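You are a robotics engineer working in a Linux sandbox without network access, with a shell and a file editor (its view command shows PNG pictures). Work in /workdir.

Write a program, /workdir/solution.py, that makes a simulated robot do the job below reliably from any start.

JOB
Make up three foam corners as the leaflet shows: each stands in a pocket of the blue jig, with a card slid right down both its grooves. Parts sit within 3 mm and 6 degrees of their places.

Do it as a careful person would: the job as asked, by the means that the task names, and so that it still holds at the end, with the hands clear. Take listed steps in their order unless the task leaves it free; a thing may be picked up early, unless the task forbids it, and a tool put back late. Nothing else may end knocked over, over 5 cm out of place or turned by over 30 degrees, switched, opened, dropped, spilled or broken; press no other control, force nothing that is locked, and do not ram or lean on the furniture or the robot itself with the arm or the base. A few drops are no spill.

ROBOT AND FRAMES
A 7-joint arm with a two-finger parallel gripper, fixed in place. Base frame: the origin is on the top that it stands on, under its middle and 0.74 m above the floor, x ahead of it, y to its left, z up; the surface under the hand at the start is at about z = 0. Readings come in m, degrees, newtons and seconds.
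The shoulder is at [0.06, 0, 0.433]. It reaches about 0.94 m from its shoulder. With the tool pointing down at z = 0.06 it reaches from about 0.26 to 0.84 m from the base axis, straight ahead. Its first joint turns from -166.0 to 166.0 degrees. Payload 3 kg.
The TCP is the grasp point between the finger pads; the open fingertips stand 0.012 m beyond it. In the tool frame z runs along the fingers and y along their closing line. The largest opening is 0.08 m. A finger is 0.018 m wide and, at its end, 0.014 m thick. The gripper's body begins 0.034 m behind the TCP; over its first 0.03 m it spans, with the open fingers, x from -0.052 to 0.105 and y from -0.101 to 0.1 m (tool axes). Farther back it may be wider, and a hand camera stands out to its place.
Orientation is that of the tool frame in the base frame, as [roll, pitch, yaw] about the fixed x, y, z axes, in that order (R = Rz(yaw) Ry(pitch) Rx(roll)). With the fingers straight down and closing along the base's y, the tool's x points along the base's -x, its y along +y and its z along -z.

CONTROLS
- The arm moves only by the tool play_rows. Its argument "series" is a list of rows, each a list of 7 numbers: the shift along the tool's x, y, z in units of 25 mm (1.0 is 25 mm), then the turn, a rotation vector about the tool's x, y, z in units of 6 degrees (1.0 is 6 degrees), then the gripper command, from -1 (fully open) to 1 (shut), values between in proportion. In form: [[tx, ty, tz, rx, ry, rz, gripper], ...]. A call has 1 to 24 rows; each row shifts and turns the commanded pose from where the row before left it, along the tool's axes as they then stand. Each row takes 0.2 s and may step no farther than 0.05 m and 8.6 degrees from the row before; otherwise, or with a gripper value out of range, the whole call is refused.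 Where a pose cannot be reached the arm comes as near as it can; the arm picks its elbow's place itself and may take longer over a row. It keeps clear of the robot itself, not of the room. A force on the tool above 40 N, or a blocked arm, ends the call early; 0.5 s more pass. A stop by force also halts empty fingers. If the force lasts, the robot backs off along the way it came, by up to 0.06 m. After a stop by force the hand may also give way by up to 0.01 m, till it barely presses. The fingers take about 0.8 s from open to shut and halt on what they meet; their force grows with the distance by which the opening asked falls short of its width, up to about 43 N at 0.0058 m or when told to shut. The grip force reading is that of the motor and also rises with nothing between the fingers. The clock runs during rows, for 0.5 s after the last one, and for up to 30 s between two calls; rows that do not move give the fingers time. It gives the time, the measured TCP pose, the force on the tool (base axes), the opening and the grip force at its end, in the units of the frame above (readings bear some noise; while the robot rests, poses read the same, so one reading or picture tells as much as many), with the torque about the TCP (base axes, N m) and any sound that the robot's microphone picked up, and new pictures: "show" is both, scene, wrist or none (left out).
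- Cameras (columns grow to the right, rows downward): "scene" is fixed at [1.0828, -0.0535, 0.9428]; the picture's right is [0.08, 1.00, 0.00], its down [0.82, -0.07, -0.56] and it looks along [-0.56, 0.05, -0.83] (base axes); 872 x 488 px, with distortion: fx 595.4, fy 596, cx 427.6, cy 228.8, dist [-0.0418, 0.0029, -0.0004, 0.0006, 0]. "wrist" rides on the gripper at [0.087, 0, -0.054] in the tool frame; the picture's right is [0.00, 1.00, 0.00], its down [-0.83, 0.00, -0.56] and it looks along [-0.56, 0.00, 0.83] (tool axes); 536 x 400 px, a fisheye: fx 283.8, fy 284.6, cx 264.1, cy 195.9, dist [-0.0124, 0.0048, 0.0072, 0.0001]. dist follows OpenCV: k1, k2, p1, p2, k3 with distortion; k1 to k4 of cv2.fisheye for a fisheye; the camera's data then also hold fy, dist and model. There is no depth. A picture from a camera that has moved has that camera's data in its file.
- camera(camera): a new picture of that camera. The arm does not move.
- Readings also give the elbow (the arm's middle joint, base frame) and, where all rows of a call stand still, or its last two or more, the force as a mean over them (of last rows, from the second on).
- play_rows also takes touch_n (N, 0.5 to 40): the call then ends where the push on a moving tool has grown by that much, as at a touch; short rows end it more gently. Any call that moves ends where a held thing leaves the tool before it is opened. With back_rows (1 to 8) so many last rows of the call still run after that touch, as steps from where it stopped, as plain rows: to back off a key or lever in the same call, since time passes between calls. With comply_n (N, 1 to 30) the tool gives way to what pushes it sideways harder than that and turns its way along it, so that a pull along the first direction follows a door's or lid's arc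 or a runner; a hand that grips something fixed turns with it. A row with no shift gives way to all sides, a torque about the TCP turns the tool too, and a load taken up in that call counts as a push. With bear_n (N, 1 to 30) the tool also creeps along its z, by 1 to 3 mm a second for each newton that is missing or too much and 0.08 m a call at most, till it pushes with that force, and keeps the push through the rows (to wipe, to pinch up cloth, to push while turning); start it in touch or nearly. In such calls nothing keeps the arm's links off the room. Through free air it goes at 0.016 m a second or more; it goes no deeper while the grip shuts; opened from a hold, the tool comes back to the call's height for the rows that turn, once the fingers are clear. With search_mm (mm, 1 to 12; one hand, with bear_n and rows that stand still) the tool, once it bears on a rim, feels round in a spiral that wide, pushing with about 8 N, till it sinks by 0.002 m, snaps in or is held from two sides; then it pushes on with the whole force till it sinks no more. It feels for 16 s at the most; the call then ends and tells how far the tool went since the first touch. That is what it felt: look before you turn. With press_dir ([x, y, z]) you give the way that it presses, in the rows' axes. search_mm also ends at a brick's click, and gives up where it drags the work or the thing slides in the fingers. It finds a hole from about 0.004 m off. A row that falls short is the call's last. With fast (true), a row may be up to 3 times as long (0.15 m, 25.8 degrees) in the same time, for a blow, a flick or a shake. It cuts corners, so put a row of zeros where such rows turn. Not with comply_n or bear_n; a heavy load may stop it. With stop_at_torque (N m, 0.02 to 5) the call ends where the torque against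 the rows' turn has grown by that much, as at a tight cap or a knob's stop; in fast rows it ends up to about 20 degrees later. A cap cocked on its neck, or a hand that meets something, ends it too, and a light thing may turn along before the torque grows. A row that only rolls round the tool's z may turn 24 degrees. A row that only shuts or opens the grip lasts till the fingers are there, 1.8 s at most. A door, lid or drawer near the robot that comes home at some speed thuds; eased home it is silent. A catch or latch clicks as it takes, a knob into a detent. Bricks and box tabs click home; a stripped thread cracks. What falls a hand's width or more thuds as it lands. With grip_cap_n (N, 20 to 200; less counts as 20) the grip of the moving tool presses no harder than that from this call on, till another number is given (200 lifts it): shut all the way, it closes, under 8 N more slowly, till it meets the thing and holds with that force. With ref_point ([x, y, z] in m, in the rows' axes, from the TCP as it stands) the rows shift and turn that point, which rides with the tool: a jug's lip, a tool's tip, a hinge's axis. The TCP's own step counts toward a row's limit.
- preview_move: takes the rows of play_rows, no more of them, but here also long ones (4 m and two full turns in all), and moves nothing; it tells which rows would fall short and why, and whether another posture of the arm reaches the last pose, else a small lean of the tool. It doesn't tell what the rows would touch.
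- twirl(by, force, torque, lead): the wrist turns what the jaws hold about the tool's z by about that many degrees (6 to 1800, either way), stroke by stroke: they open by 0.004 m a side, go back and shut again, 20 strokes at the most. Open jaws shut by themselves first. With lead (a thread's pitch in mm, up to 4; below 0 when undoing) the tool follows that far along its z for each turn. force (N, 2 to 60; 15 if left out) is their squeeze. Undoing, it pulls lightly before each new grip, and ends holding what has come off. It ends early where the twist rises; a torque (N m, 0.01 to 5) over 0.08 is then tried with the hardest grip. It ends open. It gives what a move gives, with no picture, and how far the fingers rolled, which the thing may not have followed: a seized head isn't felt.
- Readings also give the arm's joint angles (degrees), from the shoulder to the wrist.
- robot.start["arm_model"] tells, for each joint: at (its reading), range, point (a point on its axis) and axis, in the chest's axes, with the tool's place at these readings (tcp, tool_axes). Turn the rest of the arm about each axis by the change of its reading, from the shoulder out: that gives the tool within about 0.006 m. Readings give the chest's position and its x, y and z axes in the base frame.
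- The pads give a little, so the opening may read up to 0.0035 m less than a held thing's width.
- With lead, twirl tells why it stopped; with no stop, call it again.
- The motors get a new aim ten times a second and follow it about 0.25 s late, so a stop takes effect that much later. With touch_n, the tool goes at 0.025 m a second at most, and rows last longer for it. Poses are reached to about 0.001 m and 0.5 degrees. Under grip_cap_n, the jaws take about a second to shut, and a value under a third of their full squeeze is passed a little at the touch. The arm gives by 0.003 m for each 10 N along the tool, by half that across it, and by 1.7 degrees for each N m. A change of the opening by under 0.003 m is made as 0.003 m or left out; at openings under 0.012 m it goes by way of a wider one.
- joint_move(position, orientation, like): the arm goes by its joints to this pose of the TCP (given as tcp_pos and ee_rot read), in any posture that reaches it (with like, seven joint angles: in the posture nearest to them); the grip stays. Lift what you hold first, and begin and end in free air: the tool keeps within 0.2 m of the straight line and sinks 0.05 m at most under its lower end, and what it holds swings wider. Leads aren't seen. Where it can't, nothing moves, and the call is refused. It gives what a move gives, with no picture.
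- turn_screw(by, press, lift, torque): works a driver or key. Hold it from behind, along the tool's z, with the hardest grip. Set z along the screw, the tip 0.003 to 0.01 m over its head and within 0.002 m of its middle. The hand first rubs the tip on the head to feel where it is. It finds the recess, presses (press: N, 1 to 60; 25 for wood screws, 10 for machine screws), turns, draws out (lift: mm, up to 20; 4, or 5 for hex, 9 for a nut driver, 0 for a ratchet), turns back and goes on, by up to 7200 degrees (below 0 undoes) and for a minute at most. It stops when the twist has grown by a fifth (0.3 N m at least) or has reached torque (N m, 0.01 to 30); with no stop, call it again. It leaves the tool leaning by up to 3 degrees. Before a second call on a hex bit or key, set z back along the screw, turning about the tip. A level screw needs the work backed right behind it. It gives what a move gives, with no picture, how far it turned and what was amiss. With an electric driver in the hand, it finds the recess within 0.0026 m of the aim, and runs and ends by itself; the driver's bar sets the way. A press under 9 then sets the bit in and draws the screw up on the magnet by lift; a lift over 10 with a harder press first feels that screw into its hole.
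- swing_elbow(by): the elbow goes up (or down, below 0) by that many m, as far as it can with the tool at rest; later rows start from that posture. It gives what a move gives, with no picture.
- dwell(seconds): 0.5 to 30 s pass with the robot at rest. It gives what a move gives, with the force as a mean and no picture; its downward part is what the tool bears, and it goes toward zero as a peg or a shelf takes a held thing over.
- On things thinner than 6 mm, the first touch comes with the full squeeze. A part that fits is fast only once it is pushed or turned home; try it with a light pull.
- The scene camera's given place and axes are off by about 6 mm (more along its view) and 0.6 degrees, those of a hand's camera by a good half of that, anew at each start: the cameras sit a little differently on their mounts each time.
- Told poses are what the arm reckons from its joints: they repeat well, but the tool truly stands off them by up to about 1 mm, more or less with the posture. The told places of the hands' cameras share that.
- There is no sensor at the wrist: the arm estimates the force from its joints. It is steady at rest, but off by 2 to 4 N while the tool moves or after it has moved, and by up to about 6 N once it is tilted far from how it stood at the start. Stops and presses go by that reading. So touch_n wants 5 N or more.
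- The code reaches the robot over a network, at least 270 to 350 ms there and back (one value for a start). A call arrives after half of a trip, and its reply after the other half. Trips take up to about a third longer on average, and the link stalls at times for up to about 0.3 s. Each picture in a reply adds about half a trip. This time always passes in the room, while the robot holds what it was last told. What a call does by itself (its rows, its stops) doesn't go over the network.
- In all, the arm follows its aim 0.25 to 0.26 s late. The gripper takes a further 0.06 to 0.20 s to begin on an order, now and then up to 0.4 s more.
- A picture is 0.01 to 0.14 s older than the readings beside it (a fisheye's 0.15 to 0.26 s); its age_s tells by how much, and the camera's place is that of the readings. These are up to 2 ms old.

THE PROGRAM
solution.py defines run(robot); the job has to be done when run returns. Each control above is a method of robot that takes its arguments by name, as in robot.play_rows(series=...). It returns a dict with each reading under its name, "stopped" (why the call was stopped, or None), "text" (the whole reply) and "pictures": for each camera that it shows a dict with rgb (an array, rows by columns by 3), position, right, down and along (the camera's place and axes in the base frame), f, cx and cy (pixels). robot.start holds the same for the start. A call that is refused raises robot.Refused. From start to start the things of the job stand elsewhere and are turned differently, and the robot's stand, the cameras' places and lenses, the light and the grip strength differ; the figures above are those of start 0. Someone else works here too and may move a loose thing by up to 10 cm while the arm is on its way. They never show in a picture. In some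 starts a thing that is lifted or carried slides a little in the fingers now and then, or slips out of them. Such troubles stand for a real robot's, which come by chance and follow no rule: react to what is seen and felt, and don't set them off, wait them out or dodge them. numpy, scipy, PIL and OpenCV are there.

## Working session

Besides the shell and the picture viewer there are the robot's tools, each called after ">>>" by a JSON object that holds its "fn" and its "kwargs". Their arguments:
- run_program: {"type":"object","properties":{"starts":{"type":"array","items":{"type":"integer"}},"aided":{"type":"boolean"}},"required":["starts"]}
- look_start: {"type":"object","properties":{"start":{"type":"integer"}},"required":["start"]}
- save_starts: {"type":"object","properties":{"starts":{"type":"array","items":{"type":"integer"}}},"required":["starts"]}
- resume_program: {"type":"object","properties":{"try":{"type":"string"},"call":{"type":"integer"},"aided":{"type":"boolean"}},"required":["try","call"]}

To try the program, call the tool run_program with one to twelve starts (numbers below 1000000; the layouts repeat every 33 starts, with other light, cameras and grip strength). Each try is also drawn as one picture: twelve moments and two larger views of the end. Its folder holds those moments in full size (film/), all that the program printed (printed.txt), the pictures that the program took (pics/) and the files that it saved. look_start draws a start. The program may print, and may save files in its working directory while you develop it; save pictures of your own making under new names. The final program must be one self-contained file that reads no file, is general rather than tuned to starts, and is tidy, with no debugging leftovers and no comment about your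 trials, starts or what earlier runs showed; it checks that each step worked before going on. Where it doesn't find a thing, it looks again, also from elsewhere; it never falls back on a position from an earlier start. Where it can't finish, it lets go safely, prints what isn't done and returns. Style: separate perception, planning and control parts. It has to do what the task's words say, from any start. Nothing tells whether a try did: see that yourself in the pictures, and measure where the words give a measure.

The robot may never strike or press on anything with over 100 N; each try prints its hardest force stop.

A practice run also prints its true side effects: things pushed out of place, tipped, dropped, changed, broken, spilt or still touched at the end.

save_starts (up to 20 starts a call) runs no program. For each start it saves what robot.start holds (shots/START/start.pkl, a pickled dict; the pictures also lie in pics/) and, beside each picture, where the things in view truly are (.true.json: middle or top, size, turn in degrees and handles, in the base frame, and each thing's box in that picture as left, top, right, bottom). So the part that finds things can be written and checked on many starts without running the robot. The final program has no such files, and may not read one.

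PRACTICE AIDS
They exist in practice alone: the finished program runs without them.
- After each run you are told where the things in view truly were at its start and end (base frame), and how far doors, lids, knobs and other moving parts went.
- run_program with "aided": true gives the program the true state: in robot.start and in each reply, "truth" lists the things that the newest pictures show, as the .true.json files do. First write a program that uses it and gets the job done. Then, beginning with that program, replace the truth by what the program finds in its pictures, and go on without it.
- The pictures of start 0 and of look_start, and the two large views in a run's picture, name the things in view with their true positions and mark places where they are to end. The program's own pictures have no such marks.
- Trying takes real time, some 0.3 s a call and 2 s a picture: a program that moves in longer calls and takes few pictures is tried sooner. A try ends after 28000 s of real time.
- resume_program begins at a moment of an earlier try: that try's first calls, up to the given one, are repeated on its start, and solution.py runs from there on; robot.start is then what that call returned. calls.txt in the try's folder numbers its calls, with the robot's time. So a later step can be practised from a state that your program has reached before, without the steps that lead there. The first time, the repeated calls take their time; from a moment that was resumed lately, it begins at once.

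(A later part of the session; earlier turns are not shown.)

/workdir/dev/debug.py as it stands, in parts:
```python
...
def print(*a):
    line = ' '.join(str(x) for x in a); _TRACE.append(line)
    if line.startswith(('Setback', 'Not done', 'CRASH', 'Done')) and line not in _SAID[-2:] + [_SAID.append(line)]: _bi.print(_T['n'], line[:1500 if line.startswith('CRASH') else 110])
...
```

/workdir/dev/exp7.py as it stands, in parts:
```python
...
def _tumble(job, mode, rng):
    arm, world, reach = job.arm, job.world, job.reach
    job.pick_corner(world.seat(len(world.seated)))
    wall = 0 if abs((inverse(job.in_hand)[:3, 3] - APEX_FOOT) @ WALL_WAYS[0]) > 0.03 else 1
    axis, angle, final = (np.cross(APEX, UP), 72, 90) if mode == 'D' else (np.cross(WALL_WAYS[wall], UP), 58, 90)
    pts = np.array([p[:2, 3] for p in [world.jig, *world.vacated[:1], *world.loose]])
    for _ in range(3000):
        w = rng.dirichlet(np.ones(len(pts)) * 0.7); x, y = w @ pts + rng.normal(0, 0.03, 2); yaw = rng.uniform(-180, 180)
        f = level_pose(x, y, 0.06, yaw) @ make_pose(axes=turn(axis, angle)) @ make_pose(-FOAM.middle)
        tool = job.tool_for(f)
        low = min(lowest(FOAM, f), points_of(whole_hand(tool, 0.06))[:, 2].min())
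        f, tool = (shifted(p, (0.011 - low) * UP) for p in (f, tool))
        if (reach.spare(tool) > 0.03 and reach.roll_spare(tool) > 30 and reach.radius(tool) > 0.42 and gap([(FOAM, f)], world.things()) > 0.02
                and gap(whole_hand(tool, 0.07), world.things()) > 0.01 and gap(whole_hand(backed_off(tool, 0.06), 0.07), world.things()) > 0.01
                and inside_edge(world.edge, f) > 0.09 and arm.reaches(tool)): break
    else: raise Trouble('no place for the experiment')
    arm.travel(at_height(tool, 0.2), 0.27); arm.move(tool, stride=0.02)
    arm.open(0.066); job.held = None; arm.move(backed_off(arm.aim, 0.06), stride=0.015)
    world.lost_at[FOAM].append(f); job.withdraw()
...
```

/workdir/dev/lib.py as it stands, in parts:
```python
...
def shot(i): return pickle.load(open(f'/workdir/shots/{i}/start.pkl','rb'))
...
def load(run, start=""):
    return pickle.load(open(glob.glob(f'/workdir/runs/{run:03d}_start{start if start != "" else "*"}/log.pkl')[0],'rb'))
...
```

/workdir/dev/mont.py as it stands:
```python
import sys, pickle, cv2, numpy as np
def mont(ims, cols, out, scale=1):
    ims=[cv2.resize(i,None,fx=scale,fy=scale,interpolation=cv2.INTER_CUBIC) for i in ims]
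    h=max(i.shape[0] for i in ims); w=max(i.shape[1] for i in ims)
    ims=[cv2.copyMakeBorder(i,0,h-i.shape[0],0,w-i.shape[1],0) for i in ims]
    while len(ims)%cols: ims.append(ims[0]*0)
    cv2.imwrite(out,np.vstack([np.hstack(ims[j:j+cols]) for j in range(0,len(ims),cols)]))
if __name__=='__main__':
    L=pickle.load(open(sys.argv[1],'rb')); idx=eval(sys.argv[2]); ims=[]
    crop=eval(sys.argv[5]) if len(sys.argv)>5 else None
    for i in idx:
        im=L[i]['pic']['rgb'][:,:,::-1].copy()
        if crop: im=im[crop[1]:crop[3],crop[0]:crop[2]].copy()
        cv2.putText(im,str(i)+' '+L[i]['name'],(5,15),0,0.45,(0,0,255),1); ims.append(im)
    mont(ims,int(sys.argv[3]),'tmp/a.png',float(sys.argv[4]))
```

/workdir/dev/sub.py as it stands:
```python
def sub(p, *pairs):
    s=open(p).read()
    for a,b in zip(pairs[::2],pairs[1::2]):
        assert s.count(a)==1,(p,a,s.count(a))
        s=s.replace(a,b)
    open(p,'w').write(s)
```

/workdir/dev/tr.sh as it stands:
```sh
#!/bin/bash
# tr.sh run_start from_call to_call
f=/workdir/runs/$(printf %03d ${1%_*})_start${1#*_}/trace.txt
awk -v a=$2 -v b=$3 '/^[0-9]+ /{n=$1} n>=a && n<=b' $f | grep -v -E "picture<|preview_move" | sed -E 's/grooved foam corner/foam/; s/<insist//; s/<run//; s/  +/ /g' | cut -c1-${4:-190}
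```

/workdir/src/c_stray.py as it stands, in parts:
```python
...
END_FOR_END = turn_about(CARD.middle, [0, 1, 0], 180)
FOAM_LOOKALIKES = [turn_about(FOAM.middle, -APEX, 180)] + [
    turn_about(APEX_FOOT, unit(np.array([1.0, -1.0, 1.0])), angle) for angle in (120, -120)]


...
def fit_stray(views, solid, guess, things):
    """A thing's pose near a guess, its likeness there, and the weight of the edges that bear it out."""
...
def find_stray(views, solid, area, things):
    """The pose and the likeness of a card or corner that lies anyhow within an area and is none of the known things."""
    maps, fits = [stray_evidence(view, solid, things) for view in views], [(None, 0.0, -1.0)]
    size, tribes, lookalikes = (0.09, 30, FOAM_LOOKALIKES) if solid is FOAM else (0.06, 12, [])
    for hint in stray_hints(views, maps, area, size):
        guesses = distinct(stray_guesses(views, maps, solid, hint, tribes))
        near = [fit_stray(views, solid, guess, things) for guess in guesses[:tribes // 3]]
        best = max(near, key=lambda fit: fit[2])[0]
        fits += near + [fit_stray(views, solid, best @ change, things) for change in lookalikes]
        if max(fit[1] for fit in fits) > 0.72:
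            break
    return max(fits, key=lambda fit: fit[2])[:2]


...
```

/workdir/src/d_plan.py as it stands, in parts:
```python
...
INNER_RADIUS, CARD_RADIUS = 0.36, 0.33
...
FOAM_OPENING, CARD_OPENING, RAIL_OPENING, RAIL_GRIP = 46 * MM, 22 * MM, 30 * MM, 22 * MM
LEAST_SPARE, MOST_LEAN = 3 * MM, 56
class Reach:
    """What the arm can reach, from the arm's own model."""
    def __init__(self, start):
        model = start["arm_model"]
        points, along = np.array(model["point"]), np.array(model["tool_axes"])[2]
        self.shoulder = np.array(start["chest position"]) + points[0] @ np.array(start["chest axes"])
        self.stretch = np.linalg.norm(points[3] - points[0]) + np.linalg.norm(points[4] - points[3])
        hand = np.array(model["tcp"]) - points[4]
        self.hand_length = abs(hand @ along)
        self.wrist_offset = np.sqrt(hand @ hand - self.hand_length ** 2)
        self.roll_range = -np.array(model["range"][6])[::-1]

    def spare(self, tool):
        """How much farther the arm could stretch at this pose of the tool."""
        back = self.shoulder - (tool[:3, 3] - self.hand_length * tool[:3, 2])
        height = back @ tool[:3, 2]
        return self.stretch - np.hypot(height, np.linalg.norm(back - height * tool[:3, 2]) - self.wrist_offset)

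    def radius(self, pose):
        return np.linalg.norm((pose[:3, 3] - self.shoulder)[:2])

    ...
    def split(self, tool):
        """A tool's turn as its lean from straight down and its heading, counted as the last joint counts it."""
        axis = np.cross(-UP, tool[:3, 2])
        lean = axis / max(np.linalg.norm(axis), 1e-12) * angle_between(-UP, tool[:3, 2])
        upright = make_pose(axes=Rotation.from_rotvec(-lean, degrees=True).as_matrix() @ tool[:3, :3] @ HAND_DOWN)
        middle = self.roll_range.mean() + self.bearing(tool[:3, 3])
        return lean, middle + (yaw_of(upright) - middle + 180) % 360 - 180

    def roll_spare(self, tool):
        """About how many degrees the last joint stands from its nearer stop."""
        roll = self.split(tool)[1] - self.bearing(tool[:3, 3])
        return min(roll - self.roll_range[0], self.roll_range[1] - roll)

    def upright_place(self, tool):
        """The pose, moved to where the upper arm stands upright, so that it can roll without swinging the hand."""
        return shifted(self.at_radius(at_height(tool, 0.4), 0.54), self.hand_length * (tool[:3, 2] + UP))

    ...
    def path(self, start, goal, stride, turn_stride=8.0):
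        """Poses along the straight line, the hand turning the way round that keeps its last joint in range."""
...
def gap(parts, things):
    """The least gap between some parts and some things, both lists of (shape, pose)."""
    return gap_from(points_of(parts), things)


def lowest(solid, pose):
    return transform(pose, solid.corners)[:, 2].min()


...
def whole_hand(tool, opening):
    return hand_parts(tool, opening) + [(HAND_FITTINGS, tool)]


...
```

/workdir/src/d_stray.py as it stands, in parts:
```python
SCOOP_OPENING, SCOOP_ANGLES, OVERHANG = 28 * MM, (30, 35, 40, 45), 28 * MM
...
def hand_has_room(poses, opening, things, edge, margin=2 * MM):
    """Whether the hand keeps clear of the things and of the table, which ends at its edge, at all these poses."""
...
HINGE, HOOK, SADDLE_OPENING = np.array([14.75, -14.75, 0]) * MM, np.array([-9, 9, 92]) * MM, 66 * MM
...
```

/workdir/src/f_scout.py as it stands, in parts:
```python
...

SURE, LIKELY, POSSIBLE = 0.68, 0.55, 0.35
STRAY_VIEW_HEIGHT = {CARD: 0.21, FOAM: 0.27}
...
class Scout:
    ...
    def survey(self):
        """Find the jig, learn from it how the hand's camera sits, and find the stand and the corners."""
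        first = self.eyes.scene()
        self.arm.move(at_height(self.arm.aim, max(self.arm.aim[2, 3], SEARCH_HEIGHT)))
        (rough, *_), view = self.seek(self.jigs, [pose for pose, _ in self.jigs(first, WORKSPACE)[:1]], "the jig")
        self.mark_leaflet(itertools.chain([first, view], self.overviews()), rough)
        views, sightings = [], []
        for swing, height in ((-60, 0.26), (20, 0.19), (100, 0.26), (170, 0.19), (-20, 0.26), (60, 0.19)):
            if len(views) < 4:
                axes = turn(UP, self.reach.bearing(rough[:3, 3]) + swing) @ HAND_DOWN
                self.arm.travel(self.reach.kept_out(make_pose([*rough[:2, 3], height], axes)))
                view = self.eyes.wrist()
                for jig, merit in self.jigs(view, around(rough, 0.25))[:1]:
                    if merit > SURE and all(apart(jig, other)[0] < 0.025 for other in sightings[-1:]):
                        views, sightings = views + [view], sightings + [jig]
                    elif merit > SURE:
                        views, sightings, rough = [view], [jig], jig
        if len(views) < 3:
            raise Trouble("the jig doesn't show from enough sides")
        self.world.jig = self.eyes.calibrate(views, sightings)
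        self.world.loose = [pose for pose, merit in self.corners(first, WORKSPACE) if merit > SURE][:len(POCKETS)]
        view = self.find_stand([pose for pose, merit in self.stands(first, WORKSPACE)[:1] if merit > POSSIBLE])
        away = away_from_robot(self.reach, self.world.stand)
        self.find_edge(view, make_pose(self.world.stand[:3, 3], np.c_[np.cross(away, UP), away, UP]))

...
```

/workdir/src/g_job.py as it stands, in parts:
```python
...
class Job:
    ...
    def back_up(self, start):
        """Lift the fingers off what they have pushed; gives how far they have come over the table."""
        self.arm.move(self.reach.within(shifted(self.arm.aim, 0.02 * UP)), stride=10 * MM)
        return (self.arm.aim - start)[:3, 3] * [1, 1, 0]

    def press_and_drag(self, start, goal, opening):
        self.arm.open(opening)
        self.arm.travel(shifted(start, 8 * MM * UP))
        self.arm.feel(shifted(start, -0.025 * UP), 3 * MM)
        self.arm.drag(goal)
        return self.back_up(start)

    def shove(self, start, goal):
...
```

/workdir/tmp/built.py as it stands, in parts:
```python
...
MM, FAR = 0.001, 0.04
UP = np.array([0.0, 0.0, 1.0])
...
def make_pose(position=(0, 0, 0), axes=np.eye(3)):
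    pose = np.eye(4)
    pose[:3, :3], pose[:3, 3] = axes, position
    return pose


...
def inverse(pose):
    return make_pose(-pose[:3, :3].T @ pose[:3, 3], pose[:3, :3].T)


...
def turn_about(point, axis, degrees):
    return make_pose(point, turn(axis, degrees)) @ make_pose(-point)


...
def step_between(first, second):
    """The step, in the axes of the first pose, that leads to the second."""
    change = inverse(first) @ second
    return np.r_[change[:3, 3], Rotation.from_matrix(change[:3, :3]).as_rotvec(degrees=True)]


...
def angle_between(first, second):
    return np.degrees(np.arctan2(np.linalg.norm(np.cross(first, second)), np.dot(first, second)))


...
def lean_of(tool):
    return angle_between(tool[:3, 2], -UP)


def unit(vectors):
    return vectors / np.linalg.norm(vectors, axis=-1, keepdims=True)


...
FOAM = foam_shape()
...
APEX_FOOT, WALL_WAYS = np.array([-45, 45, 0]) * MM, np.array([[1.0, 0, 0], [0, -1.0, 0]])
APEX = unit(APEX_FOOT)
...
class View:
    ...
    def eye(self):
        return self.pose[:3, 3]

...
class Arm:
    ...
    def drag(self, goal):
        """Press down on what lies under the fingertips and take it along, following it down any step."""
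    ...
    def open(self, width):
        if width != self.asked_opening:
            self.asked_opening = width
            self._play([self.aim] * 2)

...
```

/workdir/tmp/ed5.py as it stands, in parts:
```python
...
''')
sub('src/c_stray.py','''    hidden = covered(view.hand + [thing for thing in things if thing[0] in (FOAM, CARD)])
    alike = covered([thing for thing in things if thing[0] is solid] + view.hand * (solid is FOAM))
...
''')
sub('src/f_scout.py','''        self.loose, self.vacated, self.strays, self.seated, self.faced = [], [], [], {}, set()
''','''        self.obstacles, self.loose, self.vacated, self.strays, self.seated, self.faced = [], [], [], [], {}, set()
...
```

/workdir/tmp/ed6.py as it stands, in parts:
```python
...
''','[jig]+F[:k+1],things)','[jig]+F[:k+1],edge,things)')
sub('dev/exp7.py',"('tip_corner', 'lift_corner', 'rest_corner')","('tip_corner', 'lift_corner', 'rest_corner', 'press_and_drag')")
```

>>> {"fn": "run_program", "kwargs": {"starts": [18,25,27,30], "aided": true}}

```text
start 18: the program ran to its end; ended at 374 s after 159 calls; force stops 0; side effects: none; picture: runs/034_start18/film.png
truly, at the start (base frame, m): corner jig middle [0.494, -0.123, 0.015], turned -96.0 degrees; grooved foam corner middle [0.721, -0.422, 0.056], turned 137.0 degrees; kraft facing card middle [0.326, 0.09, 0.047], turned 135.0 degrees; kraft facing card middle [0.285, 0.049, 0.047], turned 135.0 degrees; grooved foam corner middle [0.636, -0.328, 0.056], turned -135.0 degrees; kraft facing card middle [0.248, 0.012, 0.047], turned 135.0 degrees; kraft facing card middle [0.264, 0.147, 0.047], turned 135.0 degrees; grooved foam corner middle [0.77, -0.29, 0.056], turned 46.0 degrees; kraft facing card middle [0.225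, 0.108, 0.047], turned 135.0 degrees; kraft facing card middle [0.186, 0.069, 0.047], turned 135.0 degrees; card stand middle [0.256, 0.079, 0.012], turned 135.0 degrees
truly, at the end (base frame, m): corner jig middle [0.494, -0.123, 0.015], turned -96.0 degrees; grooved foam corner middle [0.723, -0.422, 0.056], turned 136.0 degrees; kraft facing card middle [0.326, 0.09, 0.047], turned 135.0 degrees; kraft facing card middle [0.285, 0.049, 0.047], turned 135.0 degrees; grooved foam corner middle [0.503, -0.014, 0.064], turned -96.0 degrees; kraft facing card middle [0.248, 0.012, 0.047], turned 135.0 degrees; kraft facing card middle [0.264, 0.147, 0.047], turned 135.0 degrees; grooved foam corner middle [0.49, -0.126, 0.064], turned -97.0 degrees; kraft facing card middle [0.225, 0.108, 0.047], turned 135.0 degrees; kraft facing card middle [0.186, 0.069, 0.047], turned 135.0 degrees; card stand middle [0.256, 0.079, 0.012], turned 135.0 degrees; corner leaflet middle [0.239, -0.345, 0.133], turned 147.0 degrees; corner board middle [0.726, -0.334, 0.003], turned 132.0 degrees
19 Done lift_corner 0.02 0 0
42 Done stray corner v3/12 0.37 t92 err [ 10.2 -14.7  24.5] [([690, -166, 24], 90)]
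46 Done stray corner v4/13 0.87 t90 err [-0.4  0.4  1. ] -5 [([690, -166, 24], 90)]
46 Done press_and_drag
54 Setback DROP card [ 682. -163.   80.]
54 Setback: stopped in row 2: the held thing left the tool; the commanded pose is now the measured one.
62 Done stray corner v3/16 0.92 t91 err [ 0.1  0.8 -0.5] -5 [([683, -161, 25], 91)]
63 Done tip_corner
76 Done stray corner v3/19 0.90 t5 err [ 0.3  0.4 -0.1] -0 [([636, -231, 55], 5)]
76 Done lift_corner 0.02 0 5
94 Done D True
96 Done lift_corner 0.02 0 1
120 Done stray corner v3/30 0.87 t90 err [0.6 0.6 0.4] 0.3 [([645, -274, 51], 90)]
121 Done lift_corner 0.029500000000000002 59 45
130 Done rest_corner
142 Done lift_corner 0.02 0 3
159 Done B True

start 25: the program ran to its end; ended at 650 s after 238 calls; force stops 0; side effects: none; picture: runs/034_start25/film.png
truly, at the start (base frame, m): corner jig middle [0.454, 0.294, 0.015], turned 73.0 degrees; grooved foam corner middle [0.858, 0.225, 0.056], turned -176.0 degrees; kraft facing card middle [0.217, 0.344, 0.047], turned 180.0 degrees; kraft facing card middle [0.217, 0.285, 0.047], turned 180.0 degrees; grooved foam corner middle [0.732, 0.227, 0.056], turned -88.0 degrees; kraft facing card middle [0.217, 0.234, 0.047], turned 180.0 degrees; kraft facing card middle [0.133, 0.34, 0.047], turned 180.0 degrees; grooved foam corner middle [0.777, 0.422, 0.056], turned 147.0 degrees; kraft facing card middle [0.133, 0.285, 0.047], turned 180.0 degrees; kraft facing card middle [0.133, 0.23, 0.047], turned 180.0 degrees; corner leaflet middle [0.453, -0.031, 0.133], turned -176.0 degrees; corner board middle [0.795, 0.287, 0.003], turned 180.0 degrees; card stand middle [0.175, 0.287, 0.012], turned 180.0 degrees
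truly, at the end (base frame, m): corner jig middle [0.454, 0.294, 0.015], turned 73.0 degrees; grooved foam corner middle [0.859, 0.225, 0.056], turned -176.0 degrees; kraft facing card middle [0.217, 0.344, 0.047], turned 180.0 degrees; kraft facing card middle [0.217, 0.285, 0.047], turned 180.0 degrees; grooved foam corner middle [0.457, 0.296, 0.064], turned 73.0 degrees; kraft facing card middle [0.217, 0.234, 0.047], turned 180.0 degrees; kraft facing card middle [0.133, 0.34, 0.047], turned 180.0 degrees; grooved foam corner middle [0.778, 0.422, 0.056], turned 147.0 degrees; kraft facing card middle [0.133, 0.285, 0.047], turned 180.0 degrees; kraft facing card middle [0.133, 0.23, 0.047], turned 180.0 degrees; corner leaflet middle [0.453, -0.031, 0.133], turned -176.0 degrees; card stand middle [0.175, 0.287, 0.012], turned 180.0 degrees; corner board middle [0.796, 0.287, 0.003], turned -180.0 degrees
22 Done lift_corner 0.02 0 0
55 Done stray corner v3/12 0.69 t94 err [-1.   0.9  0.1] 42 [([658, 196, 25], 94)]
56 Done lift_corner 0.029500000000000002 104 44
59 Setback: the corner isn't where it was.
67 Done stray corner v3/16 0.84 t95 err [-0.6  0.6  0.3] -4 [([658, 196, 25], 94)]
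67 Done press_and_drag
81 Done stray corner v3/19 0.67 t85 err [-0.4  1.1  0.4] 40 [([656, 196, 24], 95)]
85 Done stray corner v4/20 0.66 t95 err [-0.4  1.5  0.3] 40 [([656, 196, 24], 95)]
89 Done stray corner v5/21 0.91 t95 err [-0.7  1.6  0.1] -5 [([656, 196, 24], 95)]
90 Done press_and_drag
96 Setback DROP card [654. 197.  82.]
96 Setback: stopped in row 2: the held thing left the tool; the commanded pose is now the measured one.
105 Done stray corner v3/24 0.95 t95 err [-0.7  0.3  0.1] -5 [([656, 197, 25], 95)]
106 Done tip_corner
109 Setback: the arm fell short.
122 Done stray corner v3/27 0.95 t95 err [-0.6  0.1 -0.2] -5 [([656, 197, 25], 95)]
123 Done tip_corner
125 Setback: the arm fell short.
135 Done stray corner v3/30 0.93 t94 err [-0.6  0.1  0.2] -5 [([656, 197, 25], 95)]
136 Done tip_corner
138 Setback: the arm fell short.
151 Done stray corner v3/33 0.95 t94 err [-0.6  0.3  0.1] -5 [([656, 197, 25], 95)]
152 Done tip_corner
154 Setback: the arm fell short.
156 Done D False
165 Done stray corner v3/36 0.64 t95 err [-0.5  0.2  0. ] 39 [([656, 197, 25], 95)]
169 Done stray corner v4/37 0.66 t94 err [-0.9  0.4 -0.2] 38 [([656, 197, 25], 95)]
173 Done stray corner v5/38 0.85 t85 err [-0.4  0.8 -0.5] -4 [([656, 197, 25], 95)]
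173 Done press_and_drag
196 Done stray corner v3/41 0.92 t94 err [-1.6  0.3  0.1] -4 [([624, 214, 24], 94)]
197 Done tip_corner
219 Done stray corner v3/44 0.87 t0 err [-0.4 -0.5 -0.2] 0. []
219 Done lift_corner 0.02 3 0
238 Done B True

start 27: the program ran to its end; ended at 376 s after 158 calls; force stops 0; side effects: none; picture: runs/034_start27/film.png
truly, at the start (base frame, m): corner jig middle [0.407, 0.32, 0.015], turned -155.0 degrees; grooved foam corner middle [0.879, 0.229, 0.055], turned -100.0 degrees; kraft facing card middle [0.167, 0.344, 0.047], turned 180.0 degrees; kraft facing card middle [0.167, 0.285, 0.047], turned 180.0 degrees; grooved foam corner middle [0.674, 0.251, 0.056], turned -88.0 degrees; kraft facing card middle [0.167, 0.234, 0.047], turned 180.0 degrees; kraft facing card middle [0.083, 0.34, 0.047], turned 180.0 degrees; grooved foam corner middle [0.738, 0.375, 0.056], turned 93.0 degrees; kraft facing card middle [0.083, 0.285, 0.047], turned 180.0 degrees; kraft facing card middle [0.083, 0.23, 0.047], turned 180.0 degrees; corner board middle [0.738, 0.311, 0.003], turned 180.0 degrees; corner leaflet middle [0.402, -0.048, 0.133], turned -177.0 degrees
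truly, at the end (base frame, m): corner jig middle [0.407, 0.32, 0.015], turned -155.0 degrees; grooved foam corner middle [0.402, 0.321, 0.064], turned -155.0 degrees; kraft facing card middle [0.167, 0.344, 0.047], turned 180.0 degrees; kraft facing card middle [0.167, 0.285, 0.047], turned 180.0 degrees; grooved foam corner middle [0.505, 0.368, 0.064], turned -155.0 degrees; kraft facing card middle [0.167, 0.234, 0.047], turned 180.0 degrees; kraft facing card middle [0.083, 0.34, 0.047], turned 180.0 degrees; grooved foam corner middle [0.738, 0.375, 0.056], turned 93.0 degrees; kraft facing card middle [0.083, 0.285, 0.047], turned 180.0 degrees; kraft facing card middle [0.083, 0.23, 0.047], turned 180.0 degrees; card stand middle [0.125, 0.287, 0.012], turned 180.0 degrees; corner leaflet middle [0.402, -0.048, 0.133], turned -177.0 degrees; corner board middle [0.738, 0.311, 0.003], turned 180.0 degrees
19 Done lift_corner 0.02 0 0
54 Done stray corner v3/12 0.88 t90 err [ 1.  -0.5  0.1] -4 [([879, 229, 55], 6), ([688, 232, 27], 90)]
55 Done tip_corner
72 Done stray corner v3/15 0.85 t0 err [0.7 0.4 0.4] 0.7 [([878, 232, 55], 5)]
72 Done lift_corner 0.02 0 0
90 Done D True
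96 Done stray corner v3/23 0.86 t5 err [0.3 0.4 0. ] 0.2 [([878, 232, 55], 5)]
96 Done lift_corner 0.02 40 35
117 Done stray corner v3/28 0.86 t90 err [0.8 0.1 0.3] 0.0 [([649, 220, 51], 90)]
118 Done lift_corner 0.029500000000000002 59 45
128 Done rest_corner
141 Done lift_corner 0.02 0 0
158 Done B True

start 30: the program ran to its end; ended at 235 s after 106 calls; force stops 0; side effects: none; picture: runs/034_start30/film.png
truly, at the start (base frame, m): corner jig middle [0.365, 0.337, 0.015], turned -180.0 degrees; grooved foam corner middle [0.747, 0.286, 0.056], turned -175.0 degrees; kraft facing card middle [0.098, 0.393, 0.047], turned -168.0 degrees; kraft facing card middle [0.11, 0.336, 0.047], turned -168.0 degrees; grooved foam corner middle [0.621, 0.286, 0.056], turned -87.0 degrees; kraft facing card middle [0.121, 0.285, 0.047], turned -168.0 degrees; kraft facing card middle [0.016, 0.372, 0.047], turned -168.0 degrees; grooved foam corner middle [0.635, 0.47, 0.056], turned -116.0 degrees; kraft facing card middle [0.028, 0.319, 0.047], turned -168.0 degrees; kraft facing card middle [0.039, 0.265, 0.047], turned -168.0 degrees; corner leaflet middle [0.429, 0.026, 0.133], turned -178.0 degrees; corner board middle [0.683, 0.347, 0.003], turned -179.0 degrees; card stand middle [0.068, 0.329, 0.012], turned -168.0 degrees
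truly, at the end (base frame, m): corner jig middle [0.365, 0.337, 0.015], turned -180.0 degrees; grooved foam corner middle [0.747, 0.286, 0.056], turned -175.0 degrees; kraft facing card middle [0.098, 0.393, 0.047], turned -168.0 degrees; kraft facing card middle [0.11, 0.336, 0.047], turned -168.0 degrees; grooved foam corner middle [0.474, 0.34, 0.064], turned -180.0 degrees; kraft facing card middle [0.121, 0.285, 0.047], turned -168.0 degrees; kraft facing card middle [0.016, 0.372, 0.047], turned -168.0 degrees; grooved foam corner middle [0.36, 0.339, 0.064], turned 180.0 degrees; kraft facing card middle [0.028, 0.319, 0.047], turned -168.0 degrees; kraft facing card middle [0.039, 0.265, 0.047], turned -168.0 degrees; corner leaflet middle [0.429, 0.026, 0.133], turned -178.0 degrees; card stand middle [0.068, 0.329, 0.012], turned -168.0 degrees; corner board middle [0.683, 0.347, 0.003], turned -179.0 degrees
21 Done lift_corner 0.02 0 0
29 Done setup failed no place for the experiment
41 Done D True
44 Done lift_corner 0.02 0 6
67 Done stray corner v3/18 0.80 t87 err [-1.2  0.3 -0.1] 29 [([638, 193, 49], 87)]
68 Done lift_corner 0.029500000000000002 59 42
77 Done rest_corner
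88 Done lift_corner 0.02 0 0
106 Done B True
```

```bash
cd /workdir; cat tmp/ttip.txt
```

```text
('B', 110, True) 5
('B', 135, True) 1
('B', 45, False) 4
('B', 45, True) 78
('B', 54, False) 4
('B', 54, True) 8
('B', 90, True) 23
('B', None, False) 8
('later', False) 22
('later', True) 4
('tip', 35, True) 8
('tip', 45, True) 26
('tip', None, False) 26
('tip', None, True) 71
time 59.840858459472656
```

```bash
cd /workdir; dev/tr.sh 34_25 67 110 170 | grep -v VIEW; python3 - <<'EOF'
exec(open('/workdir/dev/lib.py').read())
L=load(34,25)
for a,b in ((12,16),(19,21),(20,21),(36,38),(37,38)):
    p,q=L[a]['fits'][0]['pose'],L[b]['fits'][-1]['pose']; d=inverse(q)@p; print(a,b,step_between(np.eye(4),d)*[1e3,1e3,1e3,1,1,1],L[a]['fits'][0]['merit'],q[:3,2],q[:3,:3]@APEX)
L=load(34,18)
for i,e in enumerate(L):
    for t in e['truth']:
        if 'leaflet' in t['name']: print(i,e['call'],t['centre'],end='; ')
EOF
```

```text
Done stray corner v3/16 0.84 t95 err [-0.6 0.6 0.3] -4 [([658, 196, 25], 94)]
Done press_and_drag
68 170s open<press_and_drag<new n2 p[611.2 282.2 269.8] r[-179.7, -4.1, 118.4] w66.2 F[-1.5, -0.2, 1.5] q[ 32 24 -6 111 9 46 82] 
69 174s move<travel<press_and_drag n18 p[656.4 198.8 76.8] r[180.0, 0.0, -140.7] w66.2 F[-1.5, 0.5, 0.8] q[ 12 48 6 104 -9 28 -15] 
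70 176s feel<press_and_drag<new n12 p[657. 198.3 68.5] r[-179.7, 0.1, -140.8] w66.6 F[-2.1, -0.8, 1.7] q[ 13 49 5 104 -9 27 -15] STOP stopped in row 6: the force on the t
71 177s feel<press_and_drag<new n1 p[655.7 198.4 70.5] r[179.9, 0.0, -140.8] w66.2 F[-1.9, 0.3, -0.4] q[ 12 49 6 104 -9 28 -15] 
72 179s feel<press_and_drag<new n10 p[656.4 199.2 68.1] r[-179.7, 0.1, -140.9] w65.9 F[-1.3, 0.0, 2.0] q[ 13 49 5 104 -9 27 -14] STOP stopped in row 5: the force on the t
73 182s drag<press_and_drag<new n13 p[655.9 197.9 67.2] r[179.4, 0.0, -170.3] w66.2 F[-3.8, 1.3, 6.8] q[ 18 49 1 104 0 27 8] 
74 184s move<back_up<press_and_drag n3 p[655.8 196.8 84.1] r[179.6, -0.4, -170.8] w65.9 F[-0.3, -0.5, -0.8] q[ 18 46 1 105 0 29 9] 
75 186s move<travel<look_at n9 p[563.6 166.5 267.6] r[179.9, -4.4, -162.2] w65.9 F[-2.0, 0.0, 0.9] q[ 16 13 2 128 -1 44 1] 
77 191s move<travel<look_at n14 p[670.1 100.5 269.1] r[-179.9, -4.6, -81.7] w65.9 F[-1.0, 0.4, -0.8] q[ 2 24 9 112 -11 46 -80] 
79 198s move<travel<look_at n24 p[614.5 273.9 270.1] r[179.9, -3.8, 124.9] w65.9 F[-1.0, 0.1, -0.2] q[ 32 24 -6 111 9 46 75] 
80 199s move<travel<look_at n1 p[612.4 282.4 269.8] r[180.0, -4.2, 118.3] w65.9 F[-0.8, -1.1, 1.3] q[ 33 24 -7 111 10 46 81] 
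Done stray corner v3/19 0.67 t85 err [-0.4 1.1 0.4] 40 [([656, 196, 24], 95)]
82 214s move<travel<look_at n24 p[703.6 225.8 269.6] r[-177.9, 1.0, -86.3] w65.9 F[-2.7, -0.2, 0.2] q[ 7 33 14 98 -10 48 -69] 
83 217s move<travel<look_at n12 p[752.8 193.2 270. ] r[-180.0, -4.1, -1.6] w65.9 F[-1.3, 0.0, -0.3] q[ -6 41 27 88 -24 52 -150] 
84 218s raise_elbow<travel<look_at n0 p[752.8 193.5 269.2] r[-179.9, -4.2, -1.8] w65.9 F[-1.7, 0.0, -0.5] q[ 2 39 17 88 -15 51 -154] out of reach, approached as far as th
Done stray corner v4/20 0.66 t95 err [-0.4 1.5 0.3] 40 [([656, 196, 24], 95)]
86 236s move<travel<look_at n24 p[749.6 251.8 269.3] r[177.8, 1.6, -159.1] w65.9 F[-1.8, 0.2, -1.8] q[26 42 -9 80 10 56 -6] 
87 240s move<travel<look_at n13 p[747.9 286.6 270.2] r[-179.9, -4.3, 108.1] w65.9 F[-2.2, 0.4, -0.5] q[ 37 48 -21 74 23 62 83] 
88 241s raise_elbow<travel<look_at n0 p[748. 286.4 270.4] r[-179.9, -4.3, 108.1] w65.9 F[-2.0, 0.8, 0.2] q[ 32 46 -14 74 16 61 86] out of reach, approached as far as the 
Done stray corner v5/21 0.91 t95 err [-0.7 1.6 0.1] -5 [([656, 196, 24], 95)]
Done press_and_drag
91 256s move<travel<press_and_drag n17 p[656.1 197.2 75.9] r[180.0, 0.1, -162.7] w65.9 F[-1.2, -0.4, 0.2] q[ 19 48 0 105 0 27 1] 
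92 258s feel<press_and_drag<new n12 p[656.5 197.2 67. ] r[180.0, 0.1, -162.7] w65.9 F[0.0, -0.4, 2.1] q[ 19 49 0 104 0 27 1] STOP stopped in row 6: the force on the tool 
93 259s feel<press_and_drag<new n1 p[655.5 197.2 69.2] r[180.0, 0.1, -162.7] w65.9 F[-0.2, -0.5, -0.2] q[ 19 48 0 104 0 27 1] 
94 261s feel<press_and_drag<new n10 p[656. 197.3 67.8] r[180.0, 0.1, -162.7] w65.9 F[0.2, -0.9, 0.4] q[ 19 49 0 104 0 27 1] STOP stopped in row 4: the force on the tool c
95 264s drag<press_and_drag<new n14 p[654.3 198.6 67. ] r[179.6, -0.2, 167.4] w66.6 F[-1.3, 1.9, 10.1] q[ 24 49 -5 104 10 27 25] 
96 266s move<back_up<press_and_drag n2 p[653.7 196.8 81.5] r[-179.9, 0.0, 167.4] w65.9 F[-2.5, 0.9, -0.8] q[ 24 47 -6 106 9 28 25] STOP stopped in row 2: the held thing l
Setback DROP card [654. 197. 82.]
Setback: stopped in row 2: the held thing left the tool; the commanded pose is now the measured one.
97 267s move<withdraw n4 p[653.1 197.5 121.4] r[-179.8, 0.0, 167.4] w65.9 F[-0.8, -0.2, -1.2] q[ 25 42 -7 108 8 31 26] 
98 269s move<travel<withdraw n4 p[654.2 196.4 225.1] r[-179.8, 0.1, 167.4] w65.9 F[-1.2, 0.4, -0.6] q[ 26 29 -8 110 6 41 27] 
99 271s move<travel<look_at n8 p[563.1 167.6 270.2] r[-180.0, -3.9, -161.7] w65.9 F[-0.5, -0.3, 0.5] q[ 23 12 -5 128 2 44 -1] 
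101 276s move<travel<look_at n12 p[668.1 101.6 269.7] r[179.8, -4.3, -81.4] w65.9 F[-1.9, -0.6, 0.6] q[ 8 23 2 112 -7 46 -83] 
103 283s move<travel<look_at n24 p[612.8 275. 269.5] r[179.7, -4.1, 125.2] w65.9 F[-1.1, 0.4, 0.1] q[ 39 24 -14 111 14 46 71] 
104 284s move<travel<look_at n1 p[609. 283.4 269.9] r[-179.9, -4.3, 118.3] w65.9 F[-0.7, -0.1, -2.4] q[ 40 24 -14 111 14 46 79] 
Done stray corner v3/24 0.95 t95 err [-0.7 0.3 0.1] -5 [([656, 197, 25], 95)]
Done tip_corner
107 292s open<tip_corner<new n2 p[609.1 283.4 269.9] r[-180.0, -4.3, 118.4] w0.0 F[-0.5, -0.1, -2.1] q[ 40 24 -14 111 14 46 78] 
108 298s move<travel<tip_corner n24 p[585.8 226.8 213.7] r[-146.6, -9.4, -77.5] w0.0 F[-1.7, 1.2, 0.2] q[ 72 37 -56 131 -66 -14 -6] 
109 301s move<travel<tip_corner n15 p[576.6 203. 189.4] r[-178.0, -49.3, -6.2] w0.0 F[-1.6, 0.4, 1.1] q[ 84 55 -56 143 -4 -33 -115] out of reach, approached as far as the
Setback: the arm fell short.
110 303s move<withdraw n4 p[576.7 202.7 229.4] r[-178.1, -49.3, -6.2] w0.0 F[-1.8, 1.1, -0.7] q[ 88 48 -61 146 -6 -29 -118] 
12 16 [ 0.08 -0.69  0.17 -0.39 -0.05 89.75] 0.6885714285714286 [-0.77 -0.63 -0.08] [-0.08 -0.03  1.  ]
19 21 [   0.37    0.24   99.76    0.31 -179.71   -0.74] 0.6714015151515151 [-0.95 -0.3  -0.08] [-0.08 -0.03  1.  ]
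20 21 [ -0.03   0.46  -0.35   0.19   0.16 -89.56] 0.6623815967523681 [-0.95 -0.3  -0.08] [-0.08 -0.03  1.  ]
36 38 [  -0.54   -0.13   99.94 -179.92    0.03    0.42] 0.6414219474497682 [ 0.99 -0.08  0.08] [-0.09 -0.02  1.  ]
37 38 [  -0.06   -0.6    99.47   -0.05 -179.52   -0.93] 0.6595251881876085 [ 0.99 -0.08  0.08] [-0.09 -0.02  1.  ]
1 3 [0.239, -0.345, 0.133]; 2 6 [0.239, -0.345, 0.133]; 3 8 [0.239, -0.345, 0.133]; 4 10 [0.239, -0.345, 0.133]; 5 12 [0.239, -0.345, 0.133]; 7 19 [0.239, -0.345, 0.133]; 8 22 [0.239, -0.345, 0.133]; 9 27 [0.239, -0.345, 0.133]; 10 38 [0.239, -0.345, 0.133]; 11 40 [0.239, -0.345, 0.133]; 14 58 [0.239, -0.345, 0.133]; 17 72 [0.239, -0.345, 0.133]; 20 79 [0.239, -0.345, 0.133]; 21 84 [0.239, -0.345, 0.133]; 22 87 [0.239, -0.345, 0.133]; 23 89 [0.239, -0.345, 0.133]; 24 92 [0.239, -0.345, 0.133]; 28 115 [0.239, -0.345, 0.133]; 29 117 [0.239, -0.345, 0.133]; 31 125 [0.239, -0.345, 0.133]; 32 130 [0.239, -0.345, 0.133]; 33 135 [0.239, -0.345, 0.133]; 34 142 [0.239, -0.345, 0.133]; 35 144 [0.239, -0.345, 0.133]; 36 149 [0.239, -0.345, 0.133]; 37 152 [0.239, -0.345, 0.133]; 38 154 [0.239, -0.345, 0.133]; 39 157 [0.239, -0.345, 0.133]; 
```

```bash
cd /workdir; grep -n "roll_spare" src/*.py | cut -c1-170; python3 -c "
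import pickle; print(pickle.load(open('tmp/leaf.pkl','rb'))[18][:3,3])"
```

```text
src/d_plan.py:63:    def roll_spare(self, tool):
src/d_plan.py:116:        if reach.spare(tool) > 0.015 and reach.roll_spare(tool) > 15:
src/d_plan.py:185:    if reach.spare(tool) < LEAST_SPARE or reach.roll_spare(tool) < 20 or lean_of(tool) > MOST_LEAN:
src/d_plan.py:195:    return (lean_of(tool) < 25 and reach.roll_spare(tool) > 15 and reach.spare(tool) > 0.015
src/d_plan.py:208:        direct = grasp.upright and reach.roll_spare(placing) > 20 and reach.spare(placing) > 0.02
src/d_plan.py:209:        cost = grasp.cost + 0.2 * max(0, 70 - reach.roll_spare(tool)) + 0.5 * max(0, 0.02 - reach.spare(tool)) / MM
src/d_plan.py:210:        cramp = 0.2 * max(0, 70 - reach.roll_spare(placing)) + 0.5 * max(0, 0.34 - reach.radius(placing)) / MM
src/d_plan.py:233:        if (reach.spare(tool) > 0.02 and reach.roll_spare(tool) > 20 and abs(place[:3, 2] @ reach.outward(place)) < 0.6
src/d_plan.py:311:        if room > 5 * MM and reach.roll_spare(tool) > 15:
src/d_plan.py:312:            options.append((3 * min(room, 0.015) + reach.radius(way[-1]) + 1e-4 * reach.roll_spare(tool), tool))
src/d_plan.py:328:        options.append((20 * room / MM + depth / MM + 0.2 * min(reach.roll_spare(tool), 90), tool, held))
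src/d_stray.py:41:                               key=lambda pose: -reach.roll_spare(pose)):
src/d_stray.py:44:                if (all(reach.spare(pose) > 0.01 and reach.roll_spare(pose) > 15 for pose in way)
src/d_stray.py:70:        if (all(reach.radius(pose) > CARD_RADIUS - 0.04 and reach.roll_spare(pose) > 15 for pose in way)
src/d_stray.py:115:            if (all(reach.radius(pose) > CARD_RADIUS - 0.04 and reach.roll_spare(pose) > 15 for pose in poses)
src/d_stray.py:141:        if (all(reach.spare(pose) > 0.005 + margin and reach.roll_spare(pose) > 15 + margin / MM for pose in way)
src/d_stray.py:162:                if (all(reach.spare(pose) > 0 and reach.roll_spare(pose) > 15 for pose in way) and np.ptp(headings) < 180
src/g_job.py:81:                   key=lambda pose: self.reach.roll_spare(self.tool_for(pose)))
[ 0.239  -0.345   0.0005]
```

```bash
cd /workdir; cat > tmp/ed7.py <<'EOF'
import sys; sys.path.insert(0,'/workdir/dev')
from sub import sub
sub('src/d_plan.py','''        self.stretch = np.linalg.norm(points[3] - points[0]) + np.linalg.norm(points[4] - points[3])
''','''        self.upper_arm, self.forearm = np.linalg.norm([points[3] - points[0], points[4] - points[3]], axis=1)
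        self.stretch = self.upper_arm + self.forearm
        self.least_bend = model["range"][5][0] + angle_between(points[4] - points[3], model["axis"][4])
''','''    def upright_place(self''','''    def bend_spare(self, tool):
        """About how many degrees farther the hand could lean outwards at its wrist, with the elbow up."""
        outward = self.outward(tool)
        lean = np.arcsin(tool[:3, 2] @ outward)
        wrist = (tool[:3, 3] - self.shoulder - self.hand_length * tool[:3, 2]
                 - self.wrist_offset * (np.cos(lean) * outward + np.sin(lean) * UP))
        span = np.linalg.norm(wrist)
        corner = np.arccos(min(1, (span ** 2 + self.forearm ** 2 - self.upper_arm ** 2) / (2 * span * self.forearm)))
        return angle_between(wrist, -UP) - np.degrees(corner + lean) - self.least_bend

    def allows(self, poses, stretch=LEAST_SPARE, roll=15):
        """Whether the arm can take all these poses of the tool with so much to spare."""
        return all(self.spare(tool) > stretch and self.roll_spare(tool) > roll and self.bend_spare(tool) > roll / 3
                   for tool in poses)

    def upright_place(self''',
'reach.spare(tool) > 0.015 and reach.roll_spare(tool) > 15:','reach.allows([tool], 0.015):',
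'if reach.spare(tool) < LEAST_SPARE or reach.roll_spare(tool) < 20 or lean_of(tool) > MOST_LEAN:','if lean_of(tool) > MOST_LEAN or not reach.allows([tool], roll=20):',
'''    return (lean_of(tool) < 25 and reach.roll_spare(tool) > 15 and reach.spare(tool) > 0.015
            and gap(whole_hand(tool, FOAM_OPENING), things) > 2 * MM)''','''    return lean_of(tool) < 25 and reach.allows([tool], 0.015) and gap(whole_hand(tool, FOAM_OPENING), things) > 2 * MM''',
'grasp.upright and reach.roll_spare(placing) > 20 and reach.spare(placing) > 0.02','grasp.upright and reach.allows([placing], 0.02, 20)',
'(reach.spare(tool) > 0.02 and reach.roll_spare(tool) > 20 and abs(','(reach.allows([tool], 0.02, 20) and abs(')
sub('src/d_stray.py','''                if (all(reach.spare(pose) > 0.01 and reach.roll_spare(pose) > 15 for pose in way)
                        and hand_has_room(way[:2] + way[:1:-3], SCOOP_OPENING, things, edge)):''','''                if reach.allows(way, 0.01) and hand_has_room(way[:2] + way[:1:-3], SCOOP_OPENING, things, edge):''',
'(all(reach.radius(pose) > CARD_RADIUS - 0.04 and reach.roll_spare(pose) > 15 for pose in way)','(min(map(reach.radius, way)) > CARD_RADIUS - 0.04 and reach.allows(way)',
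'(all(reach.radius(pose) > CARD_RADIUS - 0.04 and reach.roll_spare(pose) > 15 for pose in poses)','(min(map(reach.radius, poses)) > CARD_RADIUS - 0.04 and reach.allows(poses)',
'(all(reach.spare(pose) > 0.005 + margin and reach.roll_spare(pose) > 15 + margin / MM for pose in way)','(reach.allows(way, LEAST_SPARE + margin, 15 + 2 * margin / MM)',
'(all(reach.spare(pose) > 0 and reach.roll_spare(pose) > 15 for pose in way) and np.ptp','(reach.allows(way) and np.ptp')
sub('src/g_job.py','''        self.arm.drag(goal)
        return self.back_up(start)''','''        self.arm.drag(goal)
        self.arm.open(opening + 10 * MM * (opening == SADDLE_OPENING))
        return self.back_up(start)''')
sub('src/c_stray.py','''FOAM_LOOKALIKES = [turn_about(FOAM.middle, -APEX, 180)] + [
    turn_about(APEX_FOOT, unit(np.array([1.0, -1.0, 1.0])), angle) for angle in (120, -120)]
''','''FOAM_LOOKALIKES = [turn_about(*change) for change in [
    (FOAM.middle, APEX, 180), *((FOAM.middle, way, 180) for way in WALL_WAYS), (FOAM.middle, UP, 90), (FOAM.middle, UP, -90),
    *((APEX_FOOT, unit(UP + WALL_WAYS.sum(axis=0)), angle) for angle in (120, -120))]]
''','''        fits += near + [fit_stray(views, solid, best @ change, things) for change in lookalikes]
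''','''        near += [fit_stray(views, solid, best @ change, things) for change in lookalikes]
        fits += [fit for fit in near if lowest(solid, fit[0]) > -8 * MM]
''')
sub('src/f_scout.py','''                if merit > SURE:
                    break
                if merit > POSSIBLE:''','''                if merit > (CERTAIN if solid is FOAM else SURE):
                    break
                if merit > POSSIBLE:''','SURE, LIKELY, POSSIBLE = 0.68','CERTAIN, SURE, LIKELY, POSSIBLE = 0.78, 0.68')
sub('dev/exp7.py','reach.spare(tool) > 0.03 and reach.roll_spare(tool) > 30','reach.allows([tool], 0.03, 30)','0.7); x, y = w @ pts + rng.normal(0, 0.03, 2)','0.7); x, y = w @ pts + rng.normal(0, 0.05, 2)')
EOF
python3 tmp/ed7.py; cat > tmp/t.py <<'EOF'
exec(open('/workdir/dev/lib.py').read())
import re
R=Reach(shot(25)); print(R.least_bend); E=[]
for f in glob.glob('/workdir/runs/034_*/trace.txt')+glob.glob('/workdir/runs/029_*/trace.txt'):
    R=Reach(shot(int(f.split('start')[1].split('/')[0])))
    for l in open(f):
        m=re.match(r'(\d+) \d+s (\S+) n\d+ p\[(.*?)\] r\[(.*?)\].* q\[(.*?)\]',l)
        if m:
            tool=make_pose(np.array(m[3].split(),float)*MM,Rotation.from_euler('xyz',[float(x) for x in m[4].split(',')],degrees=True).as_matrix()); q=np.array(m[5].split(),float)
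            E.append((R.bend_spare(tool),q[5]+33,lean_of(tool),R.radius(tool),*q[[2,4]]))
E=np.array(E); d=E[:,1]-E[:,0]; print(np.percentile(d,[0,1,10,50,90,100])); print(E[np.argsort(E[:,0])[:24:2]])
EOF
python3 tmp/t.py; python3 dev/ttip.py 1
```

```text
-20.8742385979953
[ -3.69  -0.45  -0.15   0.62   4.66 126.91]
[[ -30.63   91.     72.68    0.64   -1.    153.  ]
 [ -27.91   99.     72.36    0.62   18.   -152.  ]
 [ -26.78   96.     72.26    0.62   19.   -150.  ]
 [ -24.71   92.     72.26    0.62   20.   -148.  ]
 [ -23.65   85.     72.75    0.69    0.    155.  ]
 [ -22.13   93.     72.26    0.68   17.   -154.  ]
 [ -19.02   90.     72.31    0.68   34.   -152.  ]
 [ -18.55   61.     49.01    0.53  -24.   -143.  ]
 [ -16.71   66.     48.91    0.55  -10.   -143.  ]
 [  -8.05   56.     48.81    0.61  -13.   -142.  ]
 [  -7.1     0.     49.44    0.55  -57.     -5.  ]
 [  -6.89    1.     49.24    0.56  -52.      3.  ]]
('B', 110, True) 5
('B', 135, True) 1
('B', 45, False) 4
('B', 45, True) 60
('B', 54, False) 4
('B', 54, True) 22
('B', 90, True) 27
('B', None, False) 8
('later', False) 23
('later', True) 4
('tip', 35, True) 12
('tip', 45, True) 18
('tip', None, False) 27
('tip', None, True) 74
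time 48.05176901817322
```

```bash
cd /workdir; wc -l src/*.py; ls dev; cat dev/build.sh; ls runs | tail -8
```

```text
   244 src/a_head.py
   235 src/b_view.py
   280 src/c_find.py
   126 src/c_stray.py
   345 src/d_plan.py
   164 src/d_stray.py
   124 src/e_control.py
   286 src/f_scout.py
   490 src/g_job.py
  2294 total
base.py
build.sh
colours.py
debug.py
exp1.py
exp2.py
exp3.py
exp4.py
exp5.py
exp6.py
exp7.py
exp8.py
fitgeo.py
geo.py
inject.py
lib.py
mont.py
reach.py
show.py
slides.py
strips.py
sub.py
t1.py
t2.py
t3.py
t4.py
t5.py
t6.py
tcard.py
tcard2.py
tfind.py
tkraft.py
tkraft2.py
tleaf.py
tleaf2.py
tlow.py
tpale.py
tpale2.py
tplan.py
tproud.py
tr.sh
tstray.py
ttip.py
ttumble.py
twhite.py
wb.py
#!/bin/bash
cd /workdir
if [ "$1" = final ]; then cat src/*.py > solution.py; else cat src/*.py dev/debug.py > solution.py; fi
python3 -c "import ast;ast.parse(open('/workdir/solution.py').read())" && wc -l solution.py
032_start18
032_start21
032_start25
033_start18
034_start18
034_start25
034_start27
034_start30
```

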